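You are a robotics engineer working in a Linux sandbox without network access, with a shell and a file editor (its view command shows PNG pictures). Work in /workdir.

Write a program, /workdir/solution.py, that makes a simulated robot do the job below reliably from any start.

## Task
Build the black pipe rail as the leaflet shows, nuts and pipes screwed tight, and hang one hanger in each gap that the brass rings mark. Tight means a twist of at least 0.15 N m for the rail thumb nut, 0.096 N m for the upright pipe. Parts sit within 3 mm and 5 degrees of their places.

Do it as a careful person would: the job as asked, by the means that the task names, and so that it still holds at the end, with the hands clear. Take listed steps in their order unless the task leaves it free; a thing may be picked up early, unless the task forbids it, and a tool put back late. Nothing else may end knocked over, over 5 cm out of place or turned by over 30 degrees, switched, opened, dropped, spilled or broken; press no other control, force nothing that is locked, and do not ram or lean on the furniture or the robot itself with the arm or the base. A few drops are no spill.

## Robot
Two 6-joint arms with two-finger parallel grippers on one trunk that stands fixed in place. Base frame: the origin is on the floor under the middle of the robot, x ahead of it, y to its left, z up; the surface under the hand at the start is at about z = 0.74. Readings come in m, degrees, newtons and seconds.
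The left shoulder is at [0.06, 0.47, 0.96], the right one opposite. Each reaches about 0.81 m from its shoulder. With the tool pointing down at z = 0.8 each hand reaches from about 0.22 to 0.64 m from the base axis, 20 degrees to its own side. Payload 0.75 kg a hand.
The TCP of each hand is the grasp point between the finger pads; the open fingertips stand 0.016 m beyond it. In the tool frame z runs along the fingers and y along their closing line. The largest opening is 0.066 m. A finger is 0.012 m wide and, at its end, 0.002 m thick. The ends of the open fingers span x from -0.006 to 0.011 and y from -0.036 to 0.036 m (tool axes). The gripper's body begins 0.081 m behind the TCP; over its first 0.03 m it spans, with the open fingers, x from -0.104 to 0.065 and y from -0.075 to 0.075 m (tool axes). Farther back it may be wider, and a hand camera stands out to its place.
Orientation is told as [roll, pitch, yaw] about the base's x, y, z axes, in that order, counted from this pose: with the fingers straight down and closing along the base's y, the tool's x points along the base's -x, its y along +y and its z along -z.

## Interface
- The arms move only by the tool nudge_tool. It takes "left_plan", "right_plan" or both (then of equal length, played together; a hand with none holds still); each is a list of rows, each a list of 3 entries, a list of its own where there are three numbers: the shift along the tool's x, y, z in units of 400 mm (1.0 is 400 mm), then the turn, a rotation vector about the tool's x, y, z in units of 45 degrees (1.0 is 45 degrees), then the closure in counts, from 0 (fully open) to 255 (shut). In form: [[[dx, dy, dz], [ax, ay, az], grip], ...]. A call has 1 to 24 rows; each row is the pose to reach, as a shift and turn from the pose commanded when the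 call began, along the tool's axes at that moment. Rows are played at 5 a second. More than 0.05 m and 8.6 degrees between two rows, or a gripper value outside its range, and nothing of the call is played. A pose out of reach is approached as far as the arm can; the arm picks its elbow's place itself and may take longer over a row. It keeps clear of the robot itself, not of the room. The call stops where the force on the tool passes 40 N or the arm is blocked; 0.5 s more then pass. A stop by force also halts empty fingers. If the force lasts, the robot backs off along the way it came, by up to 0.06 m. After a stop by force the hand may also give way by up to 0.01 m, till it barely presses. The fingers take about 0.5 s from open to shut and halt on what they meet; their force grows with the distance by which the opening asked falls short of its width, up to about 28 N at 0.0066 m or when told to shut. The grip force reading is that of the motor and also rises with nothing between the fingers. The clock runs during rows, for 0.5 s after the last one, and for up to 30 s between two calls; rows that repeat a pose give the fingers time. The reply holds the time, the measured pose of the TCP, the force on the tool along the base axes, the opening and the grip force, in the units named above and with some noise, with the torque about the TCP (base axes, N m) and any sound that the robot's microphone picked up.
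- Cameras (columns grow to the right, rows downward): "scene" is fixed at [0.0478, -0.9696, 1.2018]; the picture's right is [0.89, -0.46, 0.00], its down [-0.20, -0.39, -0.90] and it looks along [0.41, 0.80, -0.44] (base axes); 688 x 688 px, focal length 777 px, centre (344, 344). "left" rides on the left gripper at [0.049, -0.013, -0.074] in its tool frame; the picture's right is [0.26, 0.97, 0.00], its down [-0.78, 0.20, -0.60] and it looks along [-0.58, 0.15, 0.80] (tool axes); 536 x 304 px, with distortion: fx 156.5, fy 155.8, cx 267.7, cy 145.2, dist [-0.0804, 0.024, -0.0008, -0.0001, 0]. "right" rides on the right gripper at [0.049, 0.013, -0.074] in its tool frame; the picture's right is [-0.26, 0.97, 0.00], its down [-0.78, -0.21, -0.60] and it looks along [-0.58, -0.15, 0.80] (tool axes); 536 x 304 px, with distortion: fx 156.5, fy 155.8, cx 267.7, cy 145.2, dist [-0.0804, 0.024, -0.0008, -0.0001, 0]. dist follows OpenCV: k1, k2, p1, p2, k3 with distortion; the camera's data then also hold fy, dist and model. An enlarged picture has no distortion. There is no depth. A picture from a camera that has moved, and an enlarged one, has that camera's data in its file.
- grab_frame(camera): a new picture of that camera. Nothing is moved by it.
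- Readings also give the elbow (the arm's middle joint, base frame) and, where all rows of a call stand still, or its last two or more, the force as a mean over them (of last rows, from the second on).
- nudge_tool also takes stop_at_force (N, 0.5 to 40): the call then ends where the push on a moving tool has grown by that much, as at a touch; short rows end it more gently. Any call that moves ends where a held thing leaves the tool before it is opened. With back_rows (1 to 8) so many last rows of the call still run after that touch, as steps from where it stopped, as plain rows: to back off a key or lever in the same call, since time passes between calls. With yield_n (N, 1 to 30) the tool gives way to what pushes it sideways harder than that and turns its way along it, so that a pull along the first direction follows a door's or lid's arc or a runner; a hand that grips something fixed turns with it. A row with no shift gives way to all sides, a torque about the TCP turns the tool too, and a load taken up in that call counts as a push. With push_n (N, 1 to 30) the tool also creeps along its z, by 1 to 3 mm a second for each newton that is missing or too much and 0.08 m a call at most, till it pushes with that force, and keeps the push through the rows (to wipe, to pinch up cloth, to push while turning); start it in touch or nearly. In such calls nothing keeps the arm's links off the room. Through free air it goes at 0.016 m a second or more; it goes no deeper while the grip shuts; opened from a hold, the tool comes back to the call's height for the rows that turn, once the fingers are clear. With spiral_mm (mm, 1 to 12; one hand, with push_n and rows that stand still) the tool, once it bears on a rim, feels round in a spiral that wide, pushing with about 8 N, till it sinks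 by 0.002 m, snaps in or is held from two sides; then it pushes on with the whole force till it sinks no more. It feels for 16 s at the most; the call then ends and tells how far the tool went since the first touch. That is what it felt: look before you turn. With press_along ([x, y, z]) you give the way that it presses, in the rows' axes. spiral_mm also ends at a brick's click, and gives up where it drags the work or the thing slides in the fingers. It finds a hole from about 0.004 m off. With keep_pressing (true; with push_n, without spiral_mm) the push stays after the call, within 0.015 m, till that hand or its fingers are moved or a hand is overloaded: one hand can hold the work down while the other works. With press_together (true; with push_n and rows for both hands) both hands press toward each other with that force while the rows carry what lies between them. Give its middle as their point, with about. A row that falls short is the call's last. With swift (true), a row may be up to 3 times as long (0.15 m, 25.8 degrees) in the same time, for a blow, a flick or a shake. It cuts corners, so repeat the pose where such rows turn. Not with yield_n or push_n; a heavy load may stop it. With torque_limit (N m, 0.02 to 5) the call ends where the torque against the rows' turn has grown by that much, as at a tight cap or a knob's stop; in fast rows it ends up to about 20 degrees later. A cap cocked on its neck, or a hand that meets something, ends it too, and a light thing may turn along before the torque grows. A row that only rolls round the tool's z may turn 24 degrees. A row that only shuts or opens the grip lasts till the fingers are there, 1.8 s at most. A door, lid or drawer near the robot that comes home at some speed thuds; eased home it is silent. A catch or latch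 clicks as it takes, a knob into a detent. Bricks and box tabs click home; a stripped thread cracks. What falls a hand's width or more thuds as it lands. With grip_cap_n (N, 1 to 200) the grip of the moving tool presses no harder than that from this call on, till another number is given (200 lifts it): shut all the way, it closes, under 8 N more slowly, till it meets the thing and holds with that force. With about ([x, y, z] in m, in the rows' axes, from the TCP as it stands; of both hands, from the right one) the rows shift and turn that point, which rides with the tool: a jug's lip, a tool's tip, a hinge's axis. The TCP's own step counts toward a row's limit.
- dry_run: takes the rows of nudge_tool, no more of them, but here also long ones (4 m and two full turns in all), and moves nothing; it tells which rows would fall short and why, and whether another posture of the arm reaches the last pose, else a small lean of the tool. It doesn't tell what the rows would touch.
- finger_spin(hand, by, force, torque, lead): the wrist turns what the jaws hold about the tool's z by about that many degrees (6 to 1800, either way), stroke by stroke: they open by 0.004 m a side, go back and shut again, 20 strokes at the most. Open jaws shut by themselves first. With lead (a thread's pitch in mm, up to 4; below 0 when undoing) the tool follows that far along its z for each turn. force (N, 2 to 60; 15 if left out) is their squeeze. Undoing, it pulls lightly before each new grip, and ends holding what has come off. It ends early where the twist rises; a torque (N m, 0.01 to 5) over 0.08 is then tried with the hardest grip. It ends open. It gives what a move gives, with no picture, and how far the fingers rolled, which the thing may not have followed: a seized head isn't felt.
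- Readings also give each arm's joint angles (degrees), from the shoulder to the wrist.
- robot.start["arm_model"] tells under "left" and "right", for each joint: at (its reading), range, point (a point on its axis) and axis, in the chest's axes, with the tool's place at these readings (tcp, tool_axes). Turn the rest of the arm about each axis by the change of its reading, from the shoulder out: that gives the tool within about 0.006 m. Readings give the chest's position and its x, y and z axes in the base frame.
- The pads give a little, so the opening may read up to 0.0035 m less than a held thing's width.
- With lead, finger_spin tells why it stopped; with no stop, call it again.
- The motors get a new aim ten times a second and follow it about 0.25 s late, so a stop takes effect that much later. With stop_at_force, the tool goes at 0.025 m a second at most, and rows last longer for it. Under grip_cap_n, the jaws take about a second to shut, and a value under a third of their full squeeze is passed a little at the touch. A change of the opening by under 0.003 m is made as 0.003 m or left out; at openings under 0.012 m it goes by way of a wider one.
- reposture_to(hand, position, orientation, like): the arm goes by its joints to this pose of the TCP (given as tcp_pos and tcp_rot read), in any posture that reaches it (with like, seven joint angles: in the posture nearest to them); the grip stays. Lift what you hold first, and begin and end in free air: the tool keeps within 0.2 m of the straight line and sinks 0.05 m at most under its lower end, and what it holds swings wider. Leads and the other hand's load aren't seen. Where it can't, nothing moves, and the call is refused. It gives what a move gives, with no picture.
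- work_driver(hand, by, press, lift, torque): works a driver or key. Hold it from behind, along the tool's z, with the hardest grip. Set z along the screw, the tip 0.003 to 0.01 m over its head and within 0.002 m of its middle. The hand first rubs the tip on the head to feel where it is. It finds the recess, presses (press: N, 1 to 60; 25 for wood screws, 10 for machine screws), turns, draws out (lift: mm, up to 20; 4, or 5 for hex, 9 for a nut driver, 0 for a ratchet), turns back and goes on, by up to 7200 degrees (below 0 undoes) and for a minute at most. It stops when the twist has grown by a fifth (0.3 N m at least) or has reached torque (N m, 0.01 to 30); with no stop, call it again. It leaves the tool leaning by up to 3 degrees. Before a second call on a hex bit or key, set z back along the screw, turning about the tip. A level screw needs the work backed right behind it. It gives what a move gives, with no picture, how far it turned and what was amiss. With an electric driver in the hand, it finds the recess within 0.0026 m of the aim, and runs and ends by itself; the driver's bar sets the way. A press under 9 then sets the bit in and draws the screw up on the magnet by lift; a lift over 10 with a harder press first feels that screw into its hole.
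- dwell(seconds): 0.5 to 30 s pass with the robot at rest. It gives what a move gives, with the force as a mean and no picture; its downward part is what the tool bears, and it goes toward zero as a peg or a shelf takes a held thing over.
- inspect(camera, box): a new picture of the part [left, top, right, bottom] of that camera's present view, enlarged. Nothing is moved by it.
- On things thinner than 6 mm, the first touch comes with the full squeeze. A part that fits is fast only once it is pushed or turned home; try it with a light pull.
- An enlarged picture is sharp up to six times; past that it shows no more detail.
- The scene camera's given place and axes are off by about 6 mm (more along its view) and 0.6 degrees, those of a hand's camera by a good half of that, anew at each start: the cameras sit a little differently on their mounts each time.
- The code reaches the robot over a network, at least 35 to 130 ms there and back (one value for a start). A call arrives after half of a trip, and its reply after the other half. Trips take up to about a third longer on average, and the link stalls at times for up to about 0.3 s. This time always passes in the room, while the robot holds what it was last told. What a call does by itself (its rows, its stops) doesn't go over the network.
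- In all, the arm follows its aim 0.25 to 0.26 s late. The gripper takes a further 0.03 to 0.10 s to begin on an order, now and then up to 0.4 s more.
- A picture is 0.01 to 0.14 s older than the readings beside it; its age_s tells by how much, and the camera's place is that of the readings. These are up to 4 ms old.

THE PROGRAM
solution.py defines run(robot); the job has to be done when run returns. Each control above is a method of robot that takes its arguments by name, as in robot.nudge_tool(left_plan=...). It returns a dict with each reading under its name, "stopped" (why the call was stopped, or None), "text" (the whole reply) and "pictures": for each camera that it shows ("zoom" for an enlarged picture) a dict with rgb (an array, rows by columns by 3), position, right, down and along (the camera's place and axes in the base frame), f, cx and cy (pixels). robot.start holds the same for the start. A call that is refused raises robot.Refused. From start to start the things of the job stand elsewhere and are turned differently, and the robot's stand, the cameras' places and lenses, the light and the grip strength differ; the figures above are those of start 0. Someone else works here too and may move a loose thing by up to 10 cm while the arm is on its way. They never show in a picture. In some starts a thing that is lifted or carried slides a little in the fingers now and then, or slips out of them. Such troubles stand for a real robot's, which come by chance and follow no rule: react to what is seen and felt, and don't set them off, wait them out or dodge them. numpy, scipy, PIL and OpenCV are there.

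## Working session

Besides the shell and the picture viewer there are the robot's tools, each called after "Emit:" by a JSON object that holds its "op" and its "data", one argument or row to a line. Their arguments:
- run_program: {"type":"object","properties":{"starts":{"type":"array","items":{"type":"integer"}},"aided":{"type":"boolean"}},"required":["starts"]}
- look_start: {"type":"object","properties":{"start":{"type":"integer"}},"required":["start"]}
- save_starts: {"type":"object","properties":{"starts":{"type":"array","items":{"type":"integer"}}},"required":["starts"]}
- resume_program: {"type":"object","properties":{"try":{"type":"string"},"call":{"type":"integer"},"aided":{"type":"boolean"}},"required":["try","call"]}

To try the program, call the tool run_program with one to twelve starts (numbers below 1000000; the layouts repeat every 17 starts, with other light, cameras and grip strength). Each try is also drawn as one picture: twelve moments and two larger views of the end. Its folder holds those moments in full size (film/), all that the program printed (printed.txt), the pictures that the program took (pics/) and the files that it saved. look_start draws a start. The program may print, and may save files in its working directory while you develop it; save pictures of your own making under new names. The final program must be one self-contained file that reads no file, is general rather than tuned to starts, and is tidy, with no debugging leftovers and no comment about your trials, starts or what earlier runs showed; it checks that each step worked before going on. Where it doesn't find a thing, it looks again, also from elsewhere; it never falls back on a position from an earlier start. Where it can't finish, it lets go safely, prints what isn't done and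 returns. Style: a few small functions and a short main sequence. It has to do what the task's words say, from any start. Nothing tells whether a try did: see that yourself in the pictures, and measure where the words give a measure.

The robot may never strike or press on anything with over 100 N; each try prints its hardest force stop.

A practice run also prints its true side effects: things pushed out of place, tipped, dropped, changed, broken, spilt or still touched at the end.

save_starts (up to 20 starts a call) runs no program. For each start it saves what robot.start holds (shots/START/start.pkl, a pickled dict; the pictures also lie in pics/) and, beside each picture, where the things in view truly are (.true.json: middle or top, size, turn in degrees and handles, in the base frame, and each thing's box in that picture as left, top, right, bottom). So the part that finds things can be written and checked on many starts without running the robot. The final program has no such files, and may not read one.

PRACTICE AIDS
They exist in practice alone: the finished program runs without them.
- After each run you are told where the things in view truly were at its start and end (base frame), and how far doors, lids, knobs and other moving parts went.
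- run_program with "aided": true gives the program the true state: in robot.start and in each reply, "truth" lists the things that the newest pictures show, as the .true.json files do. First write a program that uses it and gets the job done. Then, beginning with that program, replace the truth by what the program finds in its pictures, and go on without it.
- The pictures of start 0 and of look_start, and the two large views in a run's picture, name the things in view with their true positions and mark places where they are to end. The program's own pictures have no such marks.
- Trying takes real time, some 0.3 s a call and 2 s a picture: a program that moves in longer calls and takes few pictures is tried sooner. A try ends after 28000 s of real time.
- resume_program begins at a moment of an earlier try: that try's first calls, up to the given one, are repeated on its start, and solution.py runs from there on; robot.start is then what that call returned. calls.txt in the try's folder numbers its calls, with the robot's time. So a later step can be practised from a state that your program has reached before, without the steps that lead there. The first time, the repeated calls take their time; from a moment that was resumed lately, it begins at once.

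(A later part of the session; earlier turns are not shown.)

```bash
cd /workdir; cat dev/see.py
```

```text
from arm import *

# ---------------------------------------------------------------- finding things

def SEEN(arm,*a): getattr(arm.robot,'seen',lambda *a:0)(*a)
CELL = 2 * MM
AREA = np.stack(np.meshgrid(np.arange(0.16, 0.70, CELL), np.arange(-0.70, 0.50, CELL), indexing="ij"), -1)


def top_view(picture, z):
    """What the picture shows on the level z of the work area, as multiples of the table's colour; NaN where unseen."""
    points = np.dstack([AREA, np.full(AREA.shape[:2], z)])
    colours = cv2.remap(picture.rgb, picture.pixels(points).astype(np.float32), None, cv2.INTER_LINEAR) + 4.0
    seen = picture.shows(points.reshape(-1, 3)).reshape(AREA.shape[:2])
    green = (colours[..., 1] - colours[..., 0])[seen]
    table = np.median(colours[seen][green >= np.percentile(green, 85)], axis=0)
    return np.where(seen[..., None], colours / table, np.nan)


def warmth(colours):
    return (colours[..., 0] - colours[..., 2]) / (colours[..., 0] + colours[..., 2])


def oak(colours):
    return np.clip((warmth(colours) - 0.21) / 0.05, -1, 1)


def brass(colours):
    return np.maximum(warmth(colours) - 0.25, 0) / 0.15


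def black(colours):
    return np.clip((0.6 - colours.max(-1)) / 0.15, -1, 1)


def bare(colours):
    return (colours[..., 0] < 1.07 * colours[..., 1]) & (colours[..., 1] > 0.45)


def lying(length, radius):
    return pose(-length / 2 * MM, 0, radius * MM, pitch=90)


# A look is a patch of colour and the parts that it may be, each with the way that it rests and the turns to try.
Look = namedtuple("Look", "cue floor heights size yaws least parts")
ANY_WAY, ROUND, UPRIGHT = range(-90, 90, 5), range(0, 360, 15), pose()
BASE_LOOK = Look(oak, TABLE + BOARD, [0], (0.34, 0.14), ANY_WAY, 0.75, [])
RAIL_LOOK = Look(black, TRAY, [0.028], (0.27, 0.018), ANY_WAY, 0.45, [])
STANDING = [Look(oak, TRAY + 0.014, [0.01], (0.296, 0.044), ANY_WAY, 0.8, [("brace", UPRIGHT, (-2, 0, 2))]),
            Look(black, TRAY, [0.005], (0.066, 0.066), [0], 0.6, [("flange", UPRIGHT, ANY_WAY)]),
            Look(black, TRAY, [0.035, 0.09, 0.145], (0.014, 0.014), [0], 0.6, [("pipe", UPRIGHT, [0])]),
            Look(brass, TRAY, [0.013], (0.02, 0.02), [0], 0.7, [("collar", UPRIGHT, [0]), ("nut", UPRIGHT, [0])])]
FALLEN = [STANDING[0]._replace(floor=TRAY + 0.007, least=0.55),
          Look(black, TRAY, [0.012], (0.066, 0.066), [0], 0.5, [("flange", UPRIGHT, ANY_WAY)]
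               + [("flange", pose(z=0.01, pitch=18) @ pose(yaw=yaw), ROUND) for yaw in range(0, 180, 30)]),
          Look(black, TRAY, [0.008], (0.15, 0.017), ANY_WAY, 0.6, [("pipe", lying(150, 8.4), range(-4, 5, 2))]),
          Look(brass, TRAY, [0.013], (0.02, 0.02), [0], 0.5, STANDING[3].parts
               + [("nut", pose(z=21 * MM, roll=180), [0]), ("nut", lying(21, 11.6), ROUND), ("collar", lying(20, 12.85), ROUND)])]


def beyond_box(points, length, width):
    return np.maximum(abs(points[..., 0]) - length / 2, abs(points[..., 1]) - width / 2)


def cells_in(T):
    """The cells of the work area in the frame T."""
    return (AREA - T[:2, 3]) @ T[:2, :2]


def box_sums(values, length, width, yaw):
    """For each cell, the sum of the values under a box round it, in square metres."""
    n = int(np.hypot(length, width) / 2 / CELL)
    near = np.dstack(np.mgrid[-n:n + 1, -n:n + 1]) * CELL @ pose(yaw=yaw)[:2, :2]
    box = np.clip(0.5 - beyond_box(near, length, width) / CELL, 0, 1)
    return cv2.filter2D(values, -1, box * length * width / box.sum(), borderType=cv2.BORDER_REPLICATE)


def standout(values, length, width, yaw, rim=0.024):
    """For each cell, by how much the values under a box exceed those round the box."""
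    inner, outer = (box_sums(values, length + more, width + more, yaw) for more in (0, rim))
    return inner / (length * width) - (outer - inner) / (rim * (length + width + rim))


def spots(picture, look, where=True):
    """Yields the rough poses at which a part's colour stands out, the surest first."""
    levels = [np.nan_to_num(look.cue(top_view(picture, look.floor + height))) for height in look.heights]
    table = np.array([np.min([standout(level, *look.size, yaw) for level in levels], axis=0) for yaw in look.yaws]) * where
    while table.max() > 0.6:
        k, i, j = np.unravel_index(table.argmax(), table.shape)
        T = pose(*AREA[i, j], look.floor, yaw=look.yaws[k])
        yield T
        table[:, beyond_box(cells_in(T), *look.size) < look.size[1] / 2] = 0


def spot_base(picture, work=BASE):
    """The base as one picture shows it, or None."""
    for T in spots(picture, BASE_LOOK):
        T, share = refine([picture], Shape(PLANK.edges, solids=work.solids), T, (15, 15, 15, 3, 3, 3), (12, 8, 6, 4, 3, 2))
        if share > BASE_LOOK.least:
            return T
    return None


def bare_table(pictures):
    return np.any([bare(top_view(picture, TABLE + 3 * MM)) for picture in pictures], axis=0)


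def clutter(pictures, base):
    """1 for each cell where no picture shows the bare table or the base, and the x of the table's near edge."""
    free = bare_table(pictures) | (beyond_box(cells_in(base), 0.352, 0.152) < 0)
    edge = AREA[np.argmax(free[:, abs(AREA[0, :, 1] + 0.15) < 0.15].mean(1) > 0.5), 0, 0]
    free = np.where(AREA[..., 0] < edge + 2 * CELL, AREA[..., 0] > max(edge - 0.065, 0.205), free)
    return cv2.morphologyEx(1.0 - free, cv2.MORPH_OPEN, np.ones((5, 5))), edge


def hand_pose(x, y, z, yaw=0.0, tilt=0.0, roll=0.0):
    """The fingers point down, tilted away from the camera's side; at yaw 0 they close along y."""
    return pose(x, y, z, roll, -tilt, yaw) @ DOWN


def views_over(arm, base, aside, lean, count=8):
    """Poses within reach, turned in all sorts of ways, with the camera above the base or that far toward the shoulder."""
    random, views = np.random.default_rng(0), []
    for _ in range(4000):
        leaning = len(views) * 2.4 + random.normal() * 10 * aside
        T = hand_pose(0, 0, 0, random.uniform(-180, 180), lean * np.cos(leaning) - 10, 1.1 * lean * np.sin(leaning))
        eye = apply(base, [random.uniform(-0.12, 0.12), 0, random.uniform(0.25, 0.31)])
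        eye[:2] += random.uniform(0.5, 1) * aside * unit(arm.pivots[0, :2] - eye[:2])
        T[:3, 3] = eye - (T @ arm.mount)[:3, 3]
        ends = apply(inv(T @ arm.mount) @ base, [(0.15, 0, 0), (-0.15, 0, 0)])
        in_view = (abs(ends[:, 0]) < 1.2 * ends[:, 2]) & (abs(ends[:, 1] / ends[:, 2] + 0.45) < 0.4)
        angles = arm.angles_for(T) if in_view.any() and T[0, 3] < 0.54 and T[2, 3] > 0.94 + aside / 8 else None
        if angles is not None and angles[2] > 25 and abs(angles[3]) < 60:
            views.append((angles[5], T))
        if len(views) == count:
            break
    return [T for _, T in sorted(views, key=lambda view: view[0])]


def facing(point, eye):
    """A pose at the point whose z looks at the eye."""
    T = pose(*point)
    T[:3, :3] = Rotation.align_vectors([eye - point], [(0, 0, 1)])[0].as_matrix()
    return T


def sight_ends(arm, work, base):
    """Close pictures of the work's ends, each with the work's pose as the camera has it."""
    whole = arm.look()
    if work is BASE:
        T = spot_base(whole)
    else:
        T = fit([whole], work, base, 50, range(-8, 9, 2), (8, 8, 15, 5, 5, 3), facing(apply(base, (0, 0, 0.04)), whole.camera[:3, 3]))[0]
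    points = np.zeros((0, 3)) if T is None else whole.edges(work, T)[0]
    ends = [points[end * points[:, 0] > 0.07] for end in (1, -1)]
    pictures = [arm.look(apply(T, end), 15 * MM) for end in ends if len(end) > 20]
    if not pictures:
        return []
    T, share = refine(pictures, work, T, (8, 8, 8, 3, 3, 2), (10, 6, 4, 3, 2))
    SEEN(arm,pictures[0],work,T,share)
    return [(picture, inv(picture.camera) @ T) for picture in pictures if share > 0.58]


def sight_fingers(arm):
    """A picture of the open fingers, their edges, and the tool's pose as the camera has it."""
    tips = join(finger(side, arm.gap)[0] for side in (1, -1))
    picture = arm.look(apply(arm.tool, [(0, 0.04, 0.02), (0, -0.04, 0.02), (0, 0, -0.02)]))
    picture.screen = Shape()
    T, share = refine([picture], tips, search([picture], tips, arm.tool, (12, 12, 12), step=0.8), (2, 2, 2, 0.3, 0.3, 0.3))
    SEEN(arm,picture,tips,T,share)
    arm.errors[6:9] += to_vector(inv(T) @ arm.tool)[:3]
    return picture, tips, inv(picture.camera) @ T


def fit_errors(arm, tips, sightings, work, base):
    """Sets the arm's errors so that all pictures agree. Gives the base's pose."""
    pictures = [tips[0]] + [picture for picture, _ in sightings]
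    shapes = [tips[1]] + [work] * len(sightings)
    poses = [tips[0].camera @ tips[2]] + [picture.camera @ T for picture, T in sightings]
    poses[1:] = [T @ pose(yaw=180 * (T[:2, 0] @ base[:2, 0] < 0)) for T in poses[1:]]

    def place(x):
        for picture in pictures:
            picture.camera = arm.camera(picture.angles, x[:12])
        return [arm.chain(tips[0].angles + x[:6])[0]] + [base @ pose(*x[12:15], yaw=x[15])] * len(sightings)

    x = np.zeros(16)
    for reaches in ((300, 30, 8), (6,), (4,), (3,)):
        pairs = [match(*triple, reaches[-1]) for triple in zip(pictures, shapes, poses)]
        weights = np.concatenate([pair[3] for pair in pairs])

        def misses(x):
            return np.concatenate([((picture.pixels(apply(T, points)) - uv) * n).sum(1)
                                   for picture, T, (points, uv, n, _) in zip(pictures, place(x), pairs)])
        for reach in reaches:
            x, cov = adjust(misses, weights, x, np.r_[ERROR_SPREAD, 0.03, 0.03, 1 * MM, 3], reach)
        poses = place(x)
    arm.errors = x[:12]
    e=x[:12].copy(); e[6:]*=np.repeat([1e3,1/DEG],3); print('cal',len(sightings),np.percentile(abs(misses(x))[weights>.5],[50,75,90]).round(2),e.round(2),(x[12:]*[1e3,1e3,1e3,1]).round(1))
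    return poses[1]


def calibrate(arm, work, base, aside=0.0, lean=25):
    """Looks at the work from many sides to learn the arm's errors. Gives the base's pose as this arm has it."""
    sightings, tips = [], None
    for view in views_over(arm, base, aside, lean):
        arm.travel(view, 0.94 + aside / 4)
        tips = tips or sight_fingers(arm)
        sightings += sight_ends(arm, work, base)
    if len(sightings) < 7:
        raise Trouble("the base is not seen well")
    return fit_errors(arm, tips, sightings, work, pose(*base[:2, 3], TABLE + BOARD, yaw=yaw_of(base)))


SURVEY = [(0.36, -0.08, 15), (0.36, -0.28, 15), (0.52, -0.24, -30), (0.44, -0.48, -30), (0.36, -0.40, 15),
          (0.24, -0.52, 105), (0.36, -0.52, 105), (0.48, -0.52, 105), (0.40, -0.12, 105)]


def fit(pictures, shape, guess, span, turns=(0,), spread=(5, 5, 5, 3, 3, 4), pivot=None):
    """The shape's pose within span mm of the guess and the share of its edges found. Span, turns and spread go by the pivot's axes."""
    inner = np.eye(4) if pivot is None else inv(pivot) @ guess
    T = search(pictures, shape.at(inner), guess @ inv(inner), (span, span, 0), turns)
    T, share = refine(pictures, shape.at(inner), T, spread, (10, 6, 4, 3, 2, 2))
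    return T @ inner, share


def sight(arm, shape, guess, span=12, details=None, load=Shape(), **options):
    """Takes a close picture of the shape, or one of each set of points in details, and fits it there."""
    pictures = [arm.look(apply(guess, points), (span + 3) * MM, load) for points in details or [shape.points()]]
    T, share = fit(pictures, shape, guess, span, **options)
    for k,p in enumerate(pictures): SEEN(arm,p,shape,T,share,k+1-len(pictures))
    return T, share


def aboard(base, T, margin=0.0):
    return beyond_box(apply(inv(base), T[:3, 3]), 0.34, 0.14) < margin


def middle_of(name, T):
    return apply(T, SHAPES[name].points().mean(0) * (0, 0, 1))


def inside(shape, name, T):
    return shape.distance(middle_of(name, T)[None]) < 5 * MM


def identify(pictures, look, guess):
    """The part that best fits close pictures of the spot: its share of edges found, its name and its pose."""
    found = []
    for name, rest, turns in look.parts:
        T, share = fit(pictures, SHAPES[name], guess @ rest, 12, turns, (5, 5, 5, 4, 4, 6), guess)
        found.append((share * (abs((T - guess @ rest)[2, 3]) < (0.006 if len(look.heights) > 1 else 0.012)), name, T))
        if found[-1][0] > 0.75:
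            break
    return max(found, key=lambda candidate: candidate[0])


def unknown_spots(picture, look, base, known):
    """Yields the spots near the camera that the shape known() does not account for."""
    eye = picture.camera[:3, 3]
    away = norm(AREA - eye[:2], axis=-1)
    for guess in spots(picture, look, (away < 0.25) & (away > max(look.heights) / 2) & (AREA[..., 0] > 0.2) & (AREA[..., 1] < 0.08)):
        raised = pose(*(base[2, 3] - look.floor) * (eye - guess[:3, 3]) / (eye[2] - look.floor)) @ guess
        guess = raised if aboard(base, raised) else guess
        if not known().hides(apply(guess, [(0, 0, look.heights[0] - 2 * MM)]), eye)[0]:
            yield guess


def close_up(arm, look, guess):
    name, rest, _ = look.parts[0]
    return arm.look(apply(guess @ rest, SHAPES[name].points()), 15 * MM)


def find_base(arm, work, guess):
    """Looks for the base from above, first where it was. Of its two like poses, gives the one nearer to the guess."""
    for x, y, yaw in [(*guess[:2, 3], (yaw_of(guess) + 145) % 180 - 40), (0.38, -0.14, 0), (0.42, -0.16, 105), (0.4, -0.3, 105)]:
        arm.travel(arm.drawn_in(hand_pose(x, y, 1.02, yaw, -5)), 1.02)
        T = spot_base(arm.look(), work)
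        if T is not None:
            T = pose(*T[:2, 3], guess[2, 3], yaw=yaw_of(T) + 180 * (T[:2, 0] @ guess[:2, 0] < 0))
            return level(refine([arm.look(apply(T, PLANK.points()))], work, T, (8, 8, 0.5, 0.05, 0.05, 3), (12, 8, 6, 4, 3, 2))[0])
    raise Trouble("the base is not to be seen")
```

```bash
cd /workdir; cat dev/task.py
```

```text
from drag import *

# ---------------------------------------------------------------- taking and placing with the right hand; heights are in mm

SAFE = 0.97
PLATFORM = np.array([(0.19, y, z) for y in np.arange(-0.7, 0.7, 0.01) for z in (0.78, 0.83)])
SMALL = "nut", "collar"

# How a part is held: the fingertips' height on it and their offset, its width, the opening, and the hand's turns.
# How it goes in: its turns, its holes, the heights over its place of the rim and of letting go, and the twist that it needs.
Handling = namedtuple("Handling", "tips aside width opening grips turns holes rim lowest torque")
HANDLING = {"flange": Handling(7, -2.5, 27.5, 36, (0, 180), (0, 180), [(0, STUD, 0), (0, -STUD, 0)], 21, -1, 0),
            "nut": Handling(8, -1, 23, 36, ROUND, ROUND, [(0, 0, 0)], 16, 8, 0.15),
            "pipe": Handling(120, -2.5, 16.5, 54, ROUND, ROUND, [(0, 0, 0)], 11, 4, 0.096),
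            "collar": Handling(8, -2.5, 24.5, 38, ROUND, ROUND, [(0, 0, 0)], 139, 45, 0),
            "brace": Handling(-6, 10, 43.5, 60, (0, 180), (0, 180), [(POST, 0, 0), (-POST, 0, 0)], 119, -1, 0)}
def R(a,b): return (to_vector(inv(a)@b)*np.repeat([1e3,1/DEG],3)).round(1)


class Job:
    """The two arms and what is known of the work: the base's pose, what is built on it, and what lies about."""

    def __init__(self, robot):
        self.right, self.left = Arm(robot, "right"), Arm(robot, "left")
        self.base, self.built = pose(0.42, -0.15, TABLE + BOARD, yaw=90), BASE
        self.needed = 2 * ["flange", "nut", "nut", "pipe", "collar"] + ["brace"]
        self.things, self.clutter, self.edge = [], None, None
        self.anchor, self.across, self.next_hanger, self.retrying = None, None, None, False

    def obstacles(self):
        loose = [apply(T, SHAPES[name].points()) for name, T in self.things]
        return np.concatenate(loose + [apply(self.base, self.built.points()), PLATFORM])

    def known(self):
        return join([self.built.at(self.base)] + [SHAPES[name].at(T) for name, T in self.things])

    def loose(self, name):
        return [T for thing, T in self.things if thing == name]

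    def missing(self):
        return Counter(self.needed) - Counter(name for name, _ in self.things)

    def add(self, pictures, look, guess):
        """Adds the part that the pictures show at the spot to the things, unless it is a piece of something known."""
        share, name, T = identify(pictures, look, guess)
        for k,p in enumerate(pictures): SEEN(self.right,p,SHAPES[name],T,share,k+1-len(pictures))
        if share > look.least and not inside(self.known(), name, T):
            self.things = [thing for thing in self.things if not inside(SHAPES[name].at(T), *thing)] + [(name, T)]


def survey(job, turn):
    """Looks at all that the right hand can reach and adds the standing parts to the things. Gives the pictures."""
    arm, pictures = job.right, []
    for x, y, yaw in SURVEY:
        arm.travel(arm.drawn_in(hand_pose(x, y, 1.02, yaw + turn, -15)), 1.02)
        pictures.append(arm.look())
        for look in STANDING:
            for guess in unknown_spots(pictures[-1], look, job.base, job.known):
                job.add([close_up(arm, look, guess)], look, guess)
    return pictures


def search_fallen(job, pictures):
    """Looks from two sides at each spot of the pictures that may be a missing part."""
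    arm = job.right
    for look in FALLEN:
        tried = [(0, 0)]
        for guess in (guess for picture in pictures for guess in unknown_spots(picture, look, job.base, job.known)):
            if not any(name in job.missing() for name, _, _ in look.parts):
                break
            if norm(tried - guess[:2, 3], axis=1).min() > 0.01:
                tried.append(guess[:2, 3])
                views = []
                for aside in -0.06, 0.06:
                    arm.travel(arm.drawn_in(hand_pose(max(guess[0, 3], 0.27), guess[1, 3] + aside, 0.98, 0, -15)), 0.98)
                    views.append(close_up(arm, look, guess))
                job.add(views, look, guess)


def look_round(job):
    """Finds the loose parts, from other sides too if some are missing."""
    job.things, pictures = [], []
    for turn in 0, 40, -40:
        pictures += survey(job, turn)
        search_fallen(job, pictures[-len(SURVEY):])
        print('survey',' '.join('%s(%d,%d%s)'%(n[0],*T[:2,3]*1e3,' %.1f'%T[2,2] if T[2,2]<.98 else '') for n,T in sorted(job.things,key=lambda t:t[0])))
        if not job.missing():
            break
    job.clutter, job.edge = clutter(pictures, job.base)


def pinch(tips, yaw, aside, tilt=0):
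    """The tool's pose in a part's frame with the fingertips at this height, tilted about the pads."""
    return hand_pose(0, 0, (tips + 7) * MM, yaw, tilt) @ pose(aside * MM, 0, -9 * MM)


def best_of(arm, tools, opening, points):
    """The index of the tool's pose that is within reach, clear of the points and the robot, and tilts and turns the wrist least."""
    hand = fingers(opening * MM) + PALM + CAMERA

    def merit(tool):
        if any(arm.angles_for(above(tool, mm)) is None for mm in (-3, 0, 40)):
            return -np.inf
        return min(hand.distance(apply(inv(tool), points)), 0.012) - 0.2 * tool[2, 2] - 2e-5 * abs(arm.reaching(tool)[5])
    for k in np.argsort([-merit(tool) for tool in tools]):
        if arm.clears_body(tools[k]):
            return k
    raise Trouble("the hand does not get there")


def lower(arm, goal, push=9):
    """Steps straight down to the goal, or until something holds the hand up. Gives how many mm it fell short."""
    free, leading, owed = arm.force[2], np.array([0, 1, 1, 0, 1, 0]), 0
    left = (arm.tool[2, 3] - goal[2, 3]) / MM; l0=left
    while left > 0.5 and owed < push and arm.force[2] - free < push:
        aim = max(left - 3.5, -0.5)
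        arm.step(above(goal, aim), leading)
        left, leading = (arm.tool[2, 3] - goal[2, 3]) / MM, 1
        owed = 0.9 * owed + left - aim
    print('  lower %.1f left %.1f owed %.1f dF %.1f'%(l0,left,owed,arm.force[2]-free),arm.miss(goal).round(1))
    return left


def holding(arm):
    """Whether the hand still holds its load."""
    if arm.load and abs(arm.gap / MM - arm.load.width) > 3:
        arm.load = None
    return bool(arm.load)


def seize(arm, name, T, hand, width):
    """Shuts the fingers on the part at T, which they centre, and lifts it. The hand is the tool's intended pose on the part."""
    off = to_vector(inv(T @ hand) @ arm.tool) * (1, 0, 1, 0, 1, 0)
    gap = arm.grip(0)
    arm.load = Load(name, inv(hand @ from_vector(off)), gap if 0.75 * width < gap < width else width, arm.tool)
    arm.move(above(arm.tool, 40), 10 * MM)
    if not holding(arm):
        raise Trouble(f"the {name} is not in the hand")


def let_go(arm, opening, rise):
    arm.load = None
    arm.grip(opening, leading=0)
    arm.move(arm.drawn_in(above(arm.tool, rise)), 15 * MM)


def upright(T):
    return T[2, 2] > 0.7


def grip_point(name, T):
    """A level pose at the point of the part where the pads go. Its x runs toward the top of a part that has fallen."""
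    if not upright(T):
        return pose(*middle_of(name, T), yaw=np.arctan2(T[1, 2], T[0, 2]) / DEG)
    lowest = (TRAY_RIM if name in SMALL else TRAY) - T[2, 3]
    return pose(*apply(T, (0, 0, max(HANDLING[name].tips * MM, lowest) + 7 * MM)), yaw=yaw_of(T))


def grips(name, T, turning):
    """The tool's poses about the grip point. For turning a fallen part, the hand leans toward its top."""
    how = HANDLING[name]
    yaws = how.grips if upright(T) else range(0, 360, 90 if name in SMALL else 180)
    ways = [(yaw, tilt) for yaw in yaws for tilt in (0, 12, -12, 22, -22, 35, -35)]
    if turning:
        ways = [(0, -35), (180, 35)] + [(0, 35), (180, -35)] * (name != "nut")
    return [pinch(-7, yaw, how.aside, tilt) for yaw, tilt in ways]


def take(job, name, seen, turning=False):
    """Picks up the part that was seen at this pose."""
    arm, how, shape, hands = job.right, HANDLING[name], SHAPES[name], grips(name, seen, turning)
    job.things = [thing for thing in job.things if thing[1] is not seen]
    point = grip_point(name, seen)
    hand = hands[best_of(arm, [point @ hand for hand in hands], how.opening, job.obstacles())]
    over = (apply(seen, shape.points())[:, 2].max() - point[2, 3]) / MM + 9
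    arm.grip(how.opening)
    arm.travel(above(point @ hand, over + 25), SAFE)
    turns = (0,) if upright(seen) and how.grips is ROUND else (-4, 0, 4)
    T, share = sight(arm, shape, seen, turns=turns, spread=(5, 5, 3, 2, 2, 4), pivot=point)
    print('take',name,(T[:3,3]*1e3).round(1),R(seen,T),'%.2f'%share,'tilt %.0f'%(np.arccos(-hand[2,2])/DEG))
    if share < (0.45 if upright(seen) else 0.35):
        raise Trouble(f"the {name} is no longer where it was")
    point = grip_point(name, T)
    arm.arrive(above(point @ hand, over), (1, 2, 1))
    if lower(arm, point @ hand) > 3:
        arm.grip(how.width + 4, leading=0)
        if lower(arm, point @ hand, 6) > (9 if name in SMALL else 6):
            raise Trouble(f"the fingers do not get round the {name}")
    if upright(T):
        T = point @ pose(z=-norm((point - T)[:3, 3]))
    elif name != "nut" and T[:3, 2] @ arm.tool[:3, 2] > 0:
        T = T @ pose(z=shape.points()[:, 2].max(), roll=180)
    seize(arm, name, T, inv(T) @ point @ hand, how.width)


def in_hand(arm):
    """Learns how the load truly sits in the hand; it may have slid, swung or turned between the pads."""
    if not holding(arm):
        raise Trouble("the part has left the hand")
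    shape = SHAPES[arm.load.name]
    points = apply(arm.load.held, shape.points())
    points = points[points[:, 0] < 0.04]
    far = norm(points, axis=1)
    details = [points] if far.max() < 0.08 else [points[far < 0.05], points[far > far.max() - 0.04]]
    pictures = [arm.look(apply(arm.tool, some), 8 * MM) for some in details]
    for swing in 1, 3:
        turns = swing * np.linspace(-12, 12, 2 * swing * int(far.max() / 0.006) + 1)
        T, share = fit(pictures, shape, arm.tool @ arm.load.held, 6, turns, (2, 2, 1, 0.5, 1, 2), arm.tool @ pose(z=12 * MM, roll=90))
        if share > 0.45:
            break
    if arm.load.name == "flange":
        turned_to, more = fit(pictures, shape, T, 0, range(-24, 25, 2), (1, 1, 1, 1, 1, 2))
        print('   flange',R(T,turned_to)[5],'%.2f %.2f'%(share,more))
        T = turned_to if more > share + 0.04 else T
    for k,p in enumerate(pictures): SEEN(arm,p,shape,T,share,k+1-len(pictures))
    d=R(arm.tool @ arm.load.held,T); (abs(d).max()>.8 or share<.6) and print('  inhand',d,'%.2f'%share,arm.gap)
    if share > 0.35:
        arm.load = arm.load._replace(held=inv(arm.tool) @ T)


def tool_for(arm, T):
    """The tool's pose that has the load at T."""
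    return T @ inv(arm.load.held)


def carry(job, goal):
    """Takes the load to the tool's goal, no higher than it takes for it and the hand to clear what stands near the way."""
    arm, points, heights = job.right, job.obstacles(), []
    off = cdist(points[:, :2], np.linspace(arm.tool[:2, 3], goal[:2, 3], 30)).min(1)
    for body in apply(arm.load.held, SHAPES[arm.load.name].points()), [(-0.104, 0, -0.081), (0.075, 0, -0.062)]:
        swept = np.concatenate([body @ T[:3, :3].T for T in (arm.tool, goal)])
        near = off < norm(swept[:, :2], axis=1).max() + 0.04
        heights.append(points[near, 2].max(initial=0.785) - swept[:, 2].min() + 0.02)
    arm.travel(goal, max(heights))


def turned_to_suit(job, place, turns):
    """The place on the base, turned in the way that suits the loaded hand best."""
    arm, how = job.right, HANDLING[job.right.load.name]
    places = [place @ pose(yaw=yaw) for yaw in turns]
    tools = [tool_for(arm, above(job.base @ T, how.lowest * (place[2, 3] > 0.01))) for T in places]
    return places[best_of(arm, tools, how.opening, job.obstacles())]


def set_down(job):
    """Sets the load on a free spot of the base: as near to upright as the hand can lean there, else lying across it."""
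    arm, (name, held, _, home), points = job.right, job.right.load, job.obstacles()
    up, lean = held[:3, 2] if abs(held[2, 2]) > 0.5 else home[2, :3], 42 if name in SMALL else 65
    tools = [hand_pose(0, 0, 0, yaw, np.clip(np.arctan2(-up[0], -up[2]) / DEG, -lean, lean)) for yaw in ROUND]
    tools = [tool for tool in tools if abs((tool @ held)[:3, 2] @ job.base[:3, 0]) < 0.25]
    spots = apply(job.base, [(x, y, 0) for x in (0, -0.05, 0.05) for y in (-0.03, 0.03)])
    spot = spots[cdist(spots[:, :2], points[:, :2]).min(1).round(3).argmax()]
    bodies = [apply(tool @ held, SHAPES[name].points()) for tool in tools]
    tools = [pose(*spot - (*body[:, :2].mean(0), body[:, 2].min())) @ tool for body, tool in zip(bodies, tools)]
    goal = tools[best_of(arm, tools, HANDLING[name].opening, points)]
    carry(job, above(goal, 25))
    arm.arrive(above(goal, 6), (3, 2, 2))
    lower(arm, above(goal, -2), 6)
    job.things.append((name, arm.tool @ held))
    let_go(arm, HANDLING[name].opening, 45)


def fetch(job, name):
    """Takes a loose part from above. One that has fallen or stands awkwardly is brought onto the base and stood up there first."""
    for k in range(6):
        if not job.loose(name):
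            break
        T = max(job.loose(name), key=lambda T: 2 * upright(T) + aboard(job.base, T) + T[1, 3])
        take(job, name, T, k > 0 and not upright(T) and aboard(job.base, T, 0.04))
        if job.right.load.held[2, 2] < -0.97:
            return
        in_hand(job.right)
        set_down(job)
        look_round(job)
    raise Trouble(f"no standing {name} is to be seen")


# ---------------------------------------------------------------- sliding the base to where the arms reach it

def slide(job, handles, holds, opening, misplaced):
    """Pulls the base by the handles until it is placed well enough; small parts in its way ride on it."""
    arm, obstacles, reach = job.right, job.clutter.copy(), 0.612
    for name, T in job.things:
        if name in SMALL and T[2, 3] < job.base[2, 3] - 0.01:
            obstacles[norm(cells_in(T), axis=-1) < 0.02] *= 0.1
    for _ in range(16):
        obstacles[beyond_box(cells_in(job.base), 0.34, 0.14) < 0] = 0
        plan = plan_slide(obstacles, job.base, handles, arm.pivots[0, :2], reach, misplaced)
        print('base',job.base[:2,3].round(3),round(yaw_of(job.base)),'off %.3f'%misplaced(np.array([[*job.base[:2,3],yaw_of(job.base)]]))[0],'plan',''.join(str(norm(handles-m[:2],axis=1).argmin()) for m in plan))
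        if not len(plan):
            break
        path = first_pull(job.base, plan)
        for name, T in list(job.things):
            if name in SMALL and upright(T) and not aboard(job.base, T) and any(aboard(base, T, 0.025) for base in path):
                take(job, name, T)
                set_down(job)
        if not pull(arm, holds(arm, path, plan[0, :2]), opening):
            reach = max(reach - 0.015, 0.56)
        before, job.base = job.base, find_base(arm, job.built, path[-1])
        job.things = [(name, job.base @ inv(before) @ T if aboard(before, T) else T) for name, T in job.things]


def slide_to_right_hand(job):
    slide(job, STUDS, stud_holds, 26, lambda places: overreach(places, job.right, [(POST, 0), (-POST, 0)], 0.535, (-3, 22), job.edge))
    job.base = job.anchor = job.base @ pose(yaw=180 * (job.base[0, 0] < 0))


def slide_to_left_hand(job):
    wrists = [(0.081, 0.174), (-0.081, 0.174)]
    slide(job, BRACE_ENDS, brace_holds, 60, lambda places: overreach(places, job.left, wrists, 0.565, (8, 25), job.edge))


# ---------------------------------------------------------------- building with the right hand

VIEWS = [(-0.04, 0.04), (-0.04, -0.06)], [(0, 0)]
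BRACE_VIEWS = (-0.06, 0.14), (-0.06, -0.11)


def picture_of_end(job, screen):
    """A picture of the end of the work that the right camera faces; the screen, in the tool's frame, hides some of it."""
    arm, points = job.right, job.built.points()
    end = np.sign(apply(inv(job.base) @ arm.tool, (-0.05, 0, 0))[0])
    return arm.look(apply(job.base, points[end * points[:, 0] > 0.08]), 15 * MM, screen)


def refit_base(job, pictures, place):
    """Learns the base's pose anew from pictures taken near the place."""
    for span, turns in (10, (-2, 0, 2)), (35, range(-9, 10, 3)):
        T, share = fit(pictures, job.built, job.base, span, turns, (5, 5, 1.5, 0.2, 0.2, 2), job.base @ place)
        for k,p in enumerate(pictures): SEEN(job.right,p,job.built,T,share,k+1-len(pictures))
        d=R(job.base@place,T@place); (abs(d).max()>1 or share<.6) and print('  post',d,'%.2f'%share)
        if share > 0.55:
            break
    if share < 0.45:
        raise Trouble("the base is not where it was")
    job.base = level(T)


def depth(job, place):
    """How far the higher hole of the held part is past its rim."""
    arm, how = job.right, HANDLING[job.right.load.name]
    off = inv(job.base @ place) @ arm.tool @ arm.load.held
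    return how.rim - apply(off, how.holes)[:, 2].max() / MM if norm(off[:2, 3]) < 0.012 else -np.inf


def enter(job, place, views):
    """Looks at the place from these sides, then brings the held part a little way past the rim; on the rim, it feels for the hole."""
    arm, name = job.right, job.right.load.name
    rim, pictures = HANDLING[name].rim, []
    for aside in views:
        view = arm.drawn_in(tool_for(arm, above(job.base @ place, rim + 25)) @ pose(*aside))
        arm.move(view) if pictures else carry(job, view)
        pictures.append(picture_of_end(job, SHAPES[name].at(arm.load.held)))
    in_hand(arm)
    refit_base(job, pictures, place)
    arm.arrive(tool_for(arm, above(job.base @ place, rim + 1.5)))
    print('  at',R(job.base@place,arm.tool@arm.load.held))
    if lower(arm, tool_for(arm, above(job.base @ place, rim - 7))) > 3.5 and name not in ("pipe", "brace"):
        arm.play([arm.angles + arm.slack] * 2, may_stop=True, push_n=8, spiral_mm=4)
        print('  spiral',R(job.base@place,arm.tool@arm.load.held),arm.force)


def sink(job, place):
    """Levels and lowers the part that has entered; where it jams, it is eased up again."""
    arm = job.right
    goal = above(job.base @ place, HANDLING[arm.load.name].lowest)
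    goal[:2, 3] = (arm.tool @ arm.load.held)[:2, 3]
    if lower(arm, tool_for(arm, goal)) > 3.5:
        arm.move(above(arm.tool, 14), 5 * MM)
        arm.move(above(arm.tool, -4), 5 * MM)


def put(job, name, place):
    """Fetches a part, unless it is in the hand, and lowers it to its place. Gives the pose at which it is held there."""
    arm, how = job.right, HANDLING[name]
    if not holding(arm):
        fetch(job, name)
    place = turned_to_suit(job, place, how.turns)
    for k in range(8):
        if depth(job, place) < 3.5:
            enter(job, place, BRACE_VIEWS if name == "brace" else VIEWS[k % 2])
        else:
            sink(job, place)
        in_hand(arm)
        print('  in',R(job.base@place,arm.tool@arm.load.held))
        if depth(job, place) > how.rim - how.lowest - 3.5:
            return level(arm.tool @ arm.load.held)
    raise Trouble(f"the {name} does not go in")


def regrip(arm, name, T, wrist):
    """Lets go of the part near T, turns the wrist back above it, and takes it anew on the wrist's axis. Gives its pose."""
    how = HANDLING[name]
    let_go(arm, how.opening, 24)
    arm.roll(wrist - arm.angles[5], torque_limit=0.4)
    T, share = sight(arm, SHAPES[name], T, 5, spread=(1.5, 1.5, 2, 0.5, 0.5, 0.1))
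    if share < 0.5:
        raise Trouble(f"the {name} is not where it was left")
    goal = pose(*T[:3, 3], yaw=yaw_of(arm.tool @ DOWN)) @ pinch(max(how.tips, 16), 0, 0)
    arm.arrive(goal, (0.9, 1.1, 1))
    print('  regrip %.2f'%share,arm.miss(goal).round(1),end='')
    if abs(arm.grip(0) - how.width) > 3:
        raise Trouble(f"the fingers missed the {name}")
    return level(T)


def wring(arm, steps):
    """Turns on in small steps while the fingers slip, but not till they walk off. Gives the second highest twist."""
    arm.step(above(arm.tool, -1), leading=0)
    start, gap, twists = arm.tool[:2, 3], arm.gap, []
    while len(twists) < 2 or len(twists) < steps and norm(arm.tool[:2, 3] - start) < 2 * MM and arm.gap > gap - 1 * MM:
        arm.roll(6)
        twists.append(arm.twist)
    print(twists,end='')
    return sorted(twists)[-2]


def screw(job, name, T, place):
    """Turns the part at T in, stroke by stroke, until it takes well over its twist. Nuts are drawn toward where the base should stay."""
    arm, running, peaks, wrist = job.right, [], [], -165
    T[2, 3] = min(T[2, 3], (job.base @ place)[2, 3] + THREAD)
    for _ in range(24):
        T = regrip(arm, name, T, wrist)
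        print((inv(job.base@place)@T)[:3,3].round(4)*1e3,end=' ')
        if not peaks:
            drift = (T - job.anchor @ place)[:2, 3] * (name == "nut" and len(running) > 0)
            arm.step(pose(*-unit(drift) * min(norm(drift), 4 * MM), -2 * MM) @ arm.tool, leading=0)
        if peaks or arm.roll(120 - arm.angles[5], 14, torque_limit=0.06):
            peak = wring(arm, 4 if peaks else 6) - np.mean(running + [0.13])
            peaks = peaks + [peak] if peak > 0.05 else []
        else:
            running.append(arm.twist); print('free',arm.twist,end='')
        print()
        if len(peaks) > 3 or len(peaks) > 1 and max(peaks) > 1.3 * HANDLING[name].torque:
            return
        crosswise = arm.angles[5] + yaw_of(inv(job.base) @ arm.tool @ DOWN) - 105
        wrist = (crosswise + 165) % 180 - 165 if peaks else -165
    raise Trouble(f"the {name} does not get tight")


def part_at(job, name, place):
    """Looks from above for a part on its place. Gives its pose, or None."""
    arm = job.right
    refit_base(job, [picture_of_end(job, SHAPES[name].at(inv(arm.tool) @ job.base @ place))], place)
    T, share = sight(arm, SHAPES[name], job.base @ place, 4, load=job.built.at(inv(arm.tool) @ job.base), spread=(1, 1, 3, 3, 3, 2))
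    print(name,R(job.base@place,T),'%.2f'%share,'drift',R(job.anchor,job.base)[[0,1,5]])
    return T if share > 0.45 else None


def seated(job, place, T):
    off = to_vector(inv(job.base @ place) @ T)
    return norm(off[:2]) < 3 * MM and abs(off[2]) < 4 * MM and norm(off[3:5]) < 5 * DEG


def fit_part(job, name, place):
    """Puts a part on its place on the base, screws it tight if it has a thread, and checks it."""
    arm, how, T = job.right, HANDLING[name], None
    clear = max(how.rim - how.lowest - how.tips + 15, 45)
    elsewhere = [T for T in job.loose(name) if norm((T - job.base @ place)[:2, 3]) > 0.015]
    if not holding(arm) and len(elsewhere) < job.needed.count(name):
        views = [above(job.base @ place @ pinch(how.tips, yaw, 0), how.lowest + clear) for yaw in how.grips]
        arm.travel(views[best_of(arm, views, OPEN, job.obstacles())], SAFE)
        T = part_at(job, name, place)
    if T is not None:
        job.things = [thing for thing in job.things if norm(thing[1][:2, 3] - T[:2, 3]) > 0.015]
        if not how.torque and not seated(job, place, T):
            take(job, name, T)
    if T is None or arm.load:
        T = put(job, name, place)
    if how.torque:
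        screw(job, name, T, place)
    let_go(arm, how.width + 5 if name == "flange" else how.opening, clear)
    T = part_at(job, name, place)
    if T is None or not seated(job, place, T):
        raise Trouble(f"the {name} does not sit on its place")
    job.built += SHAPES[name].at(place)
    job.needed.remove(name)
```

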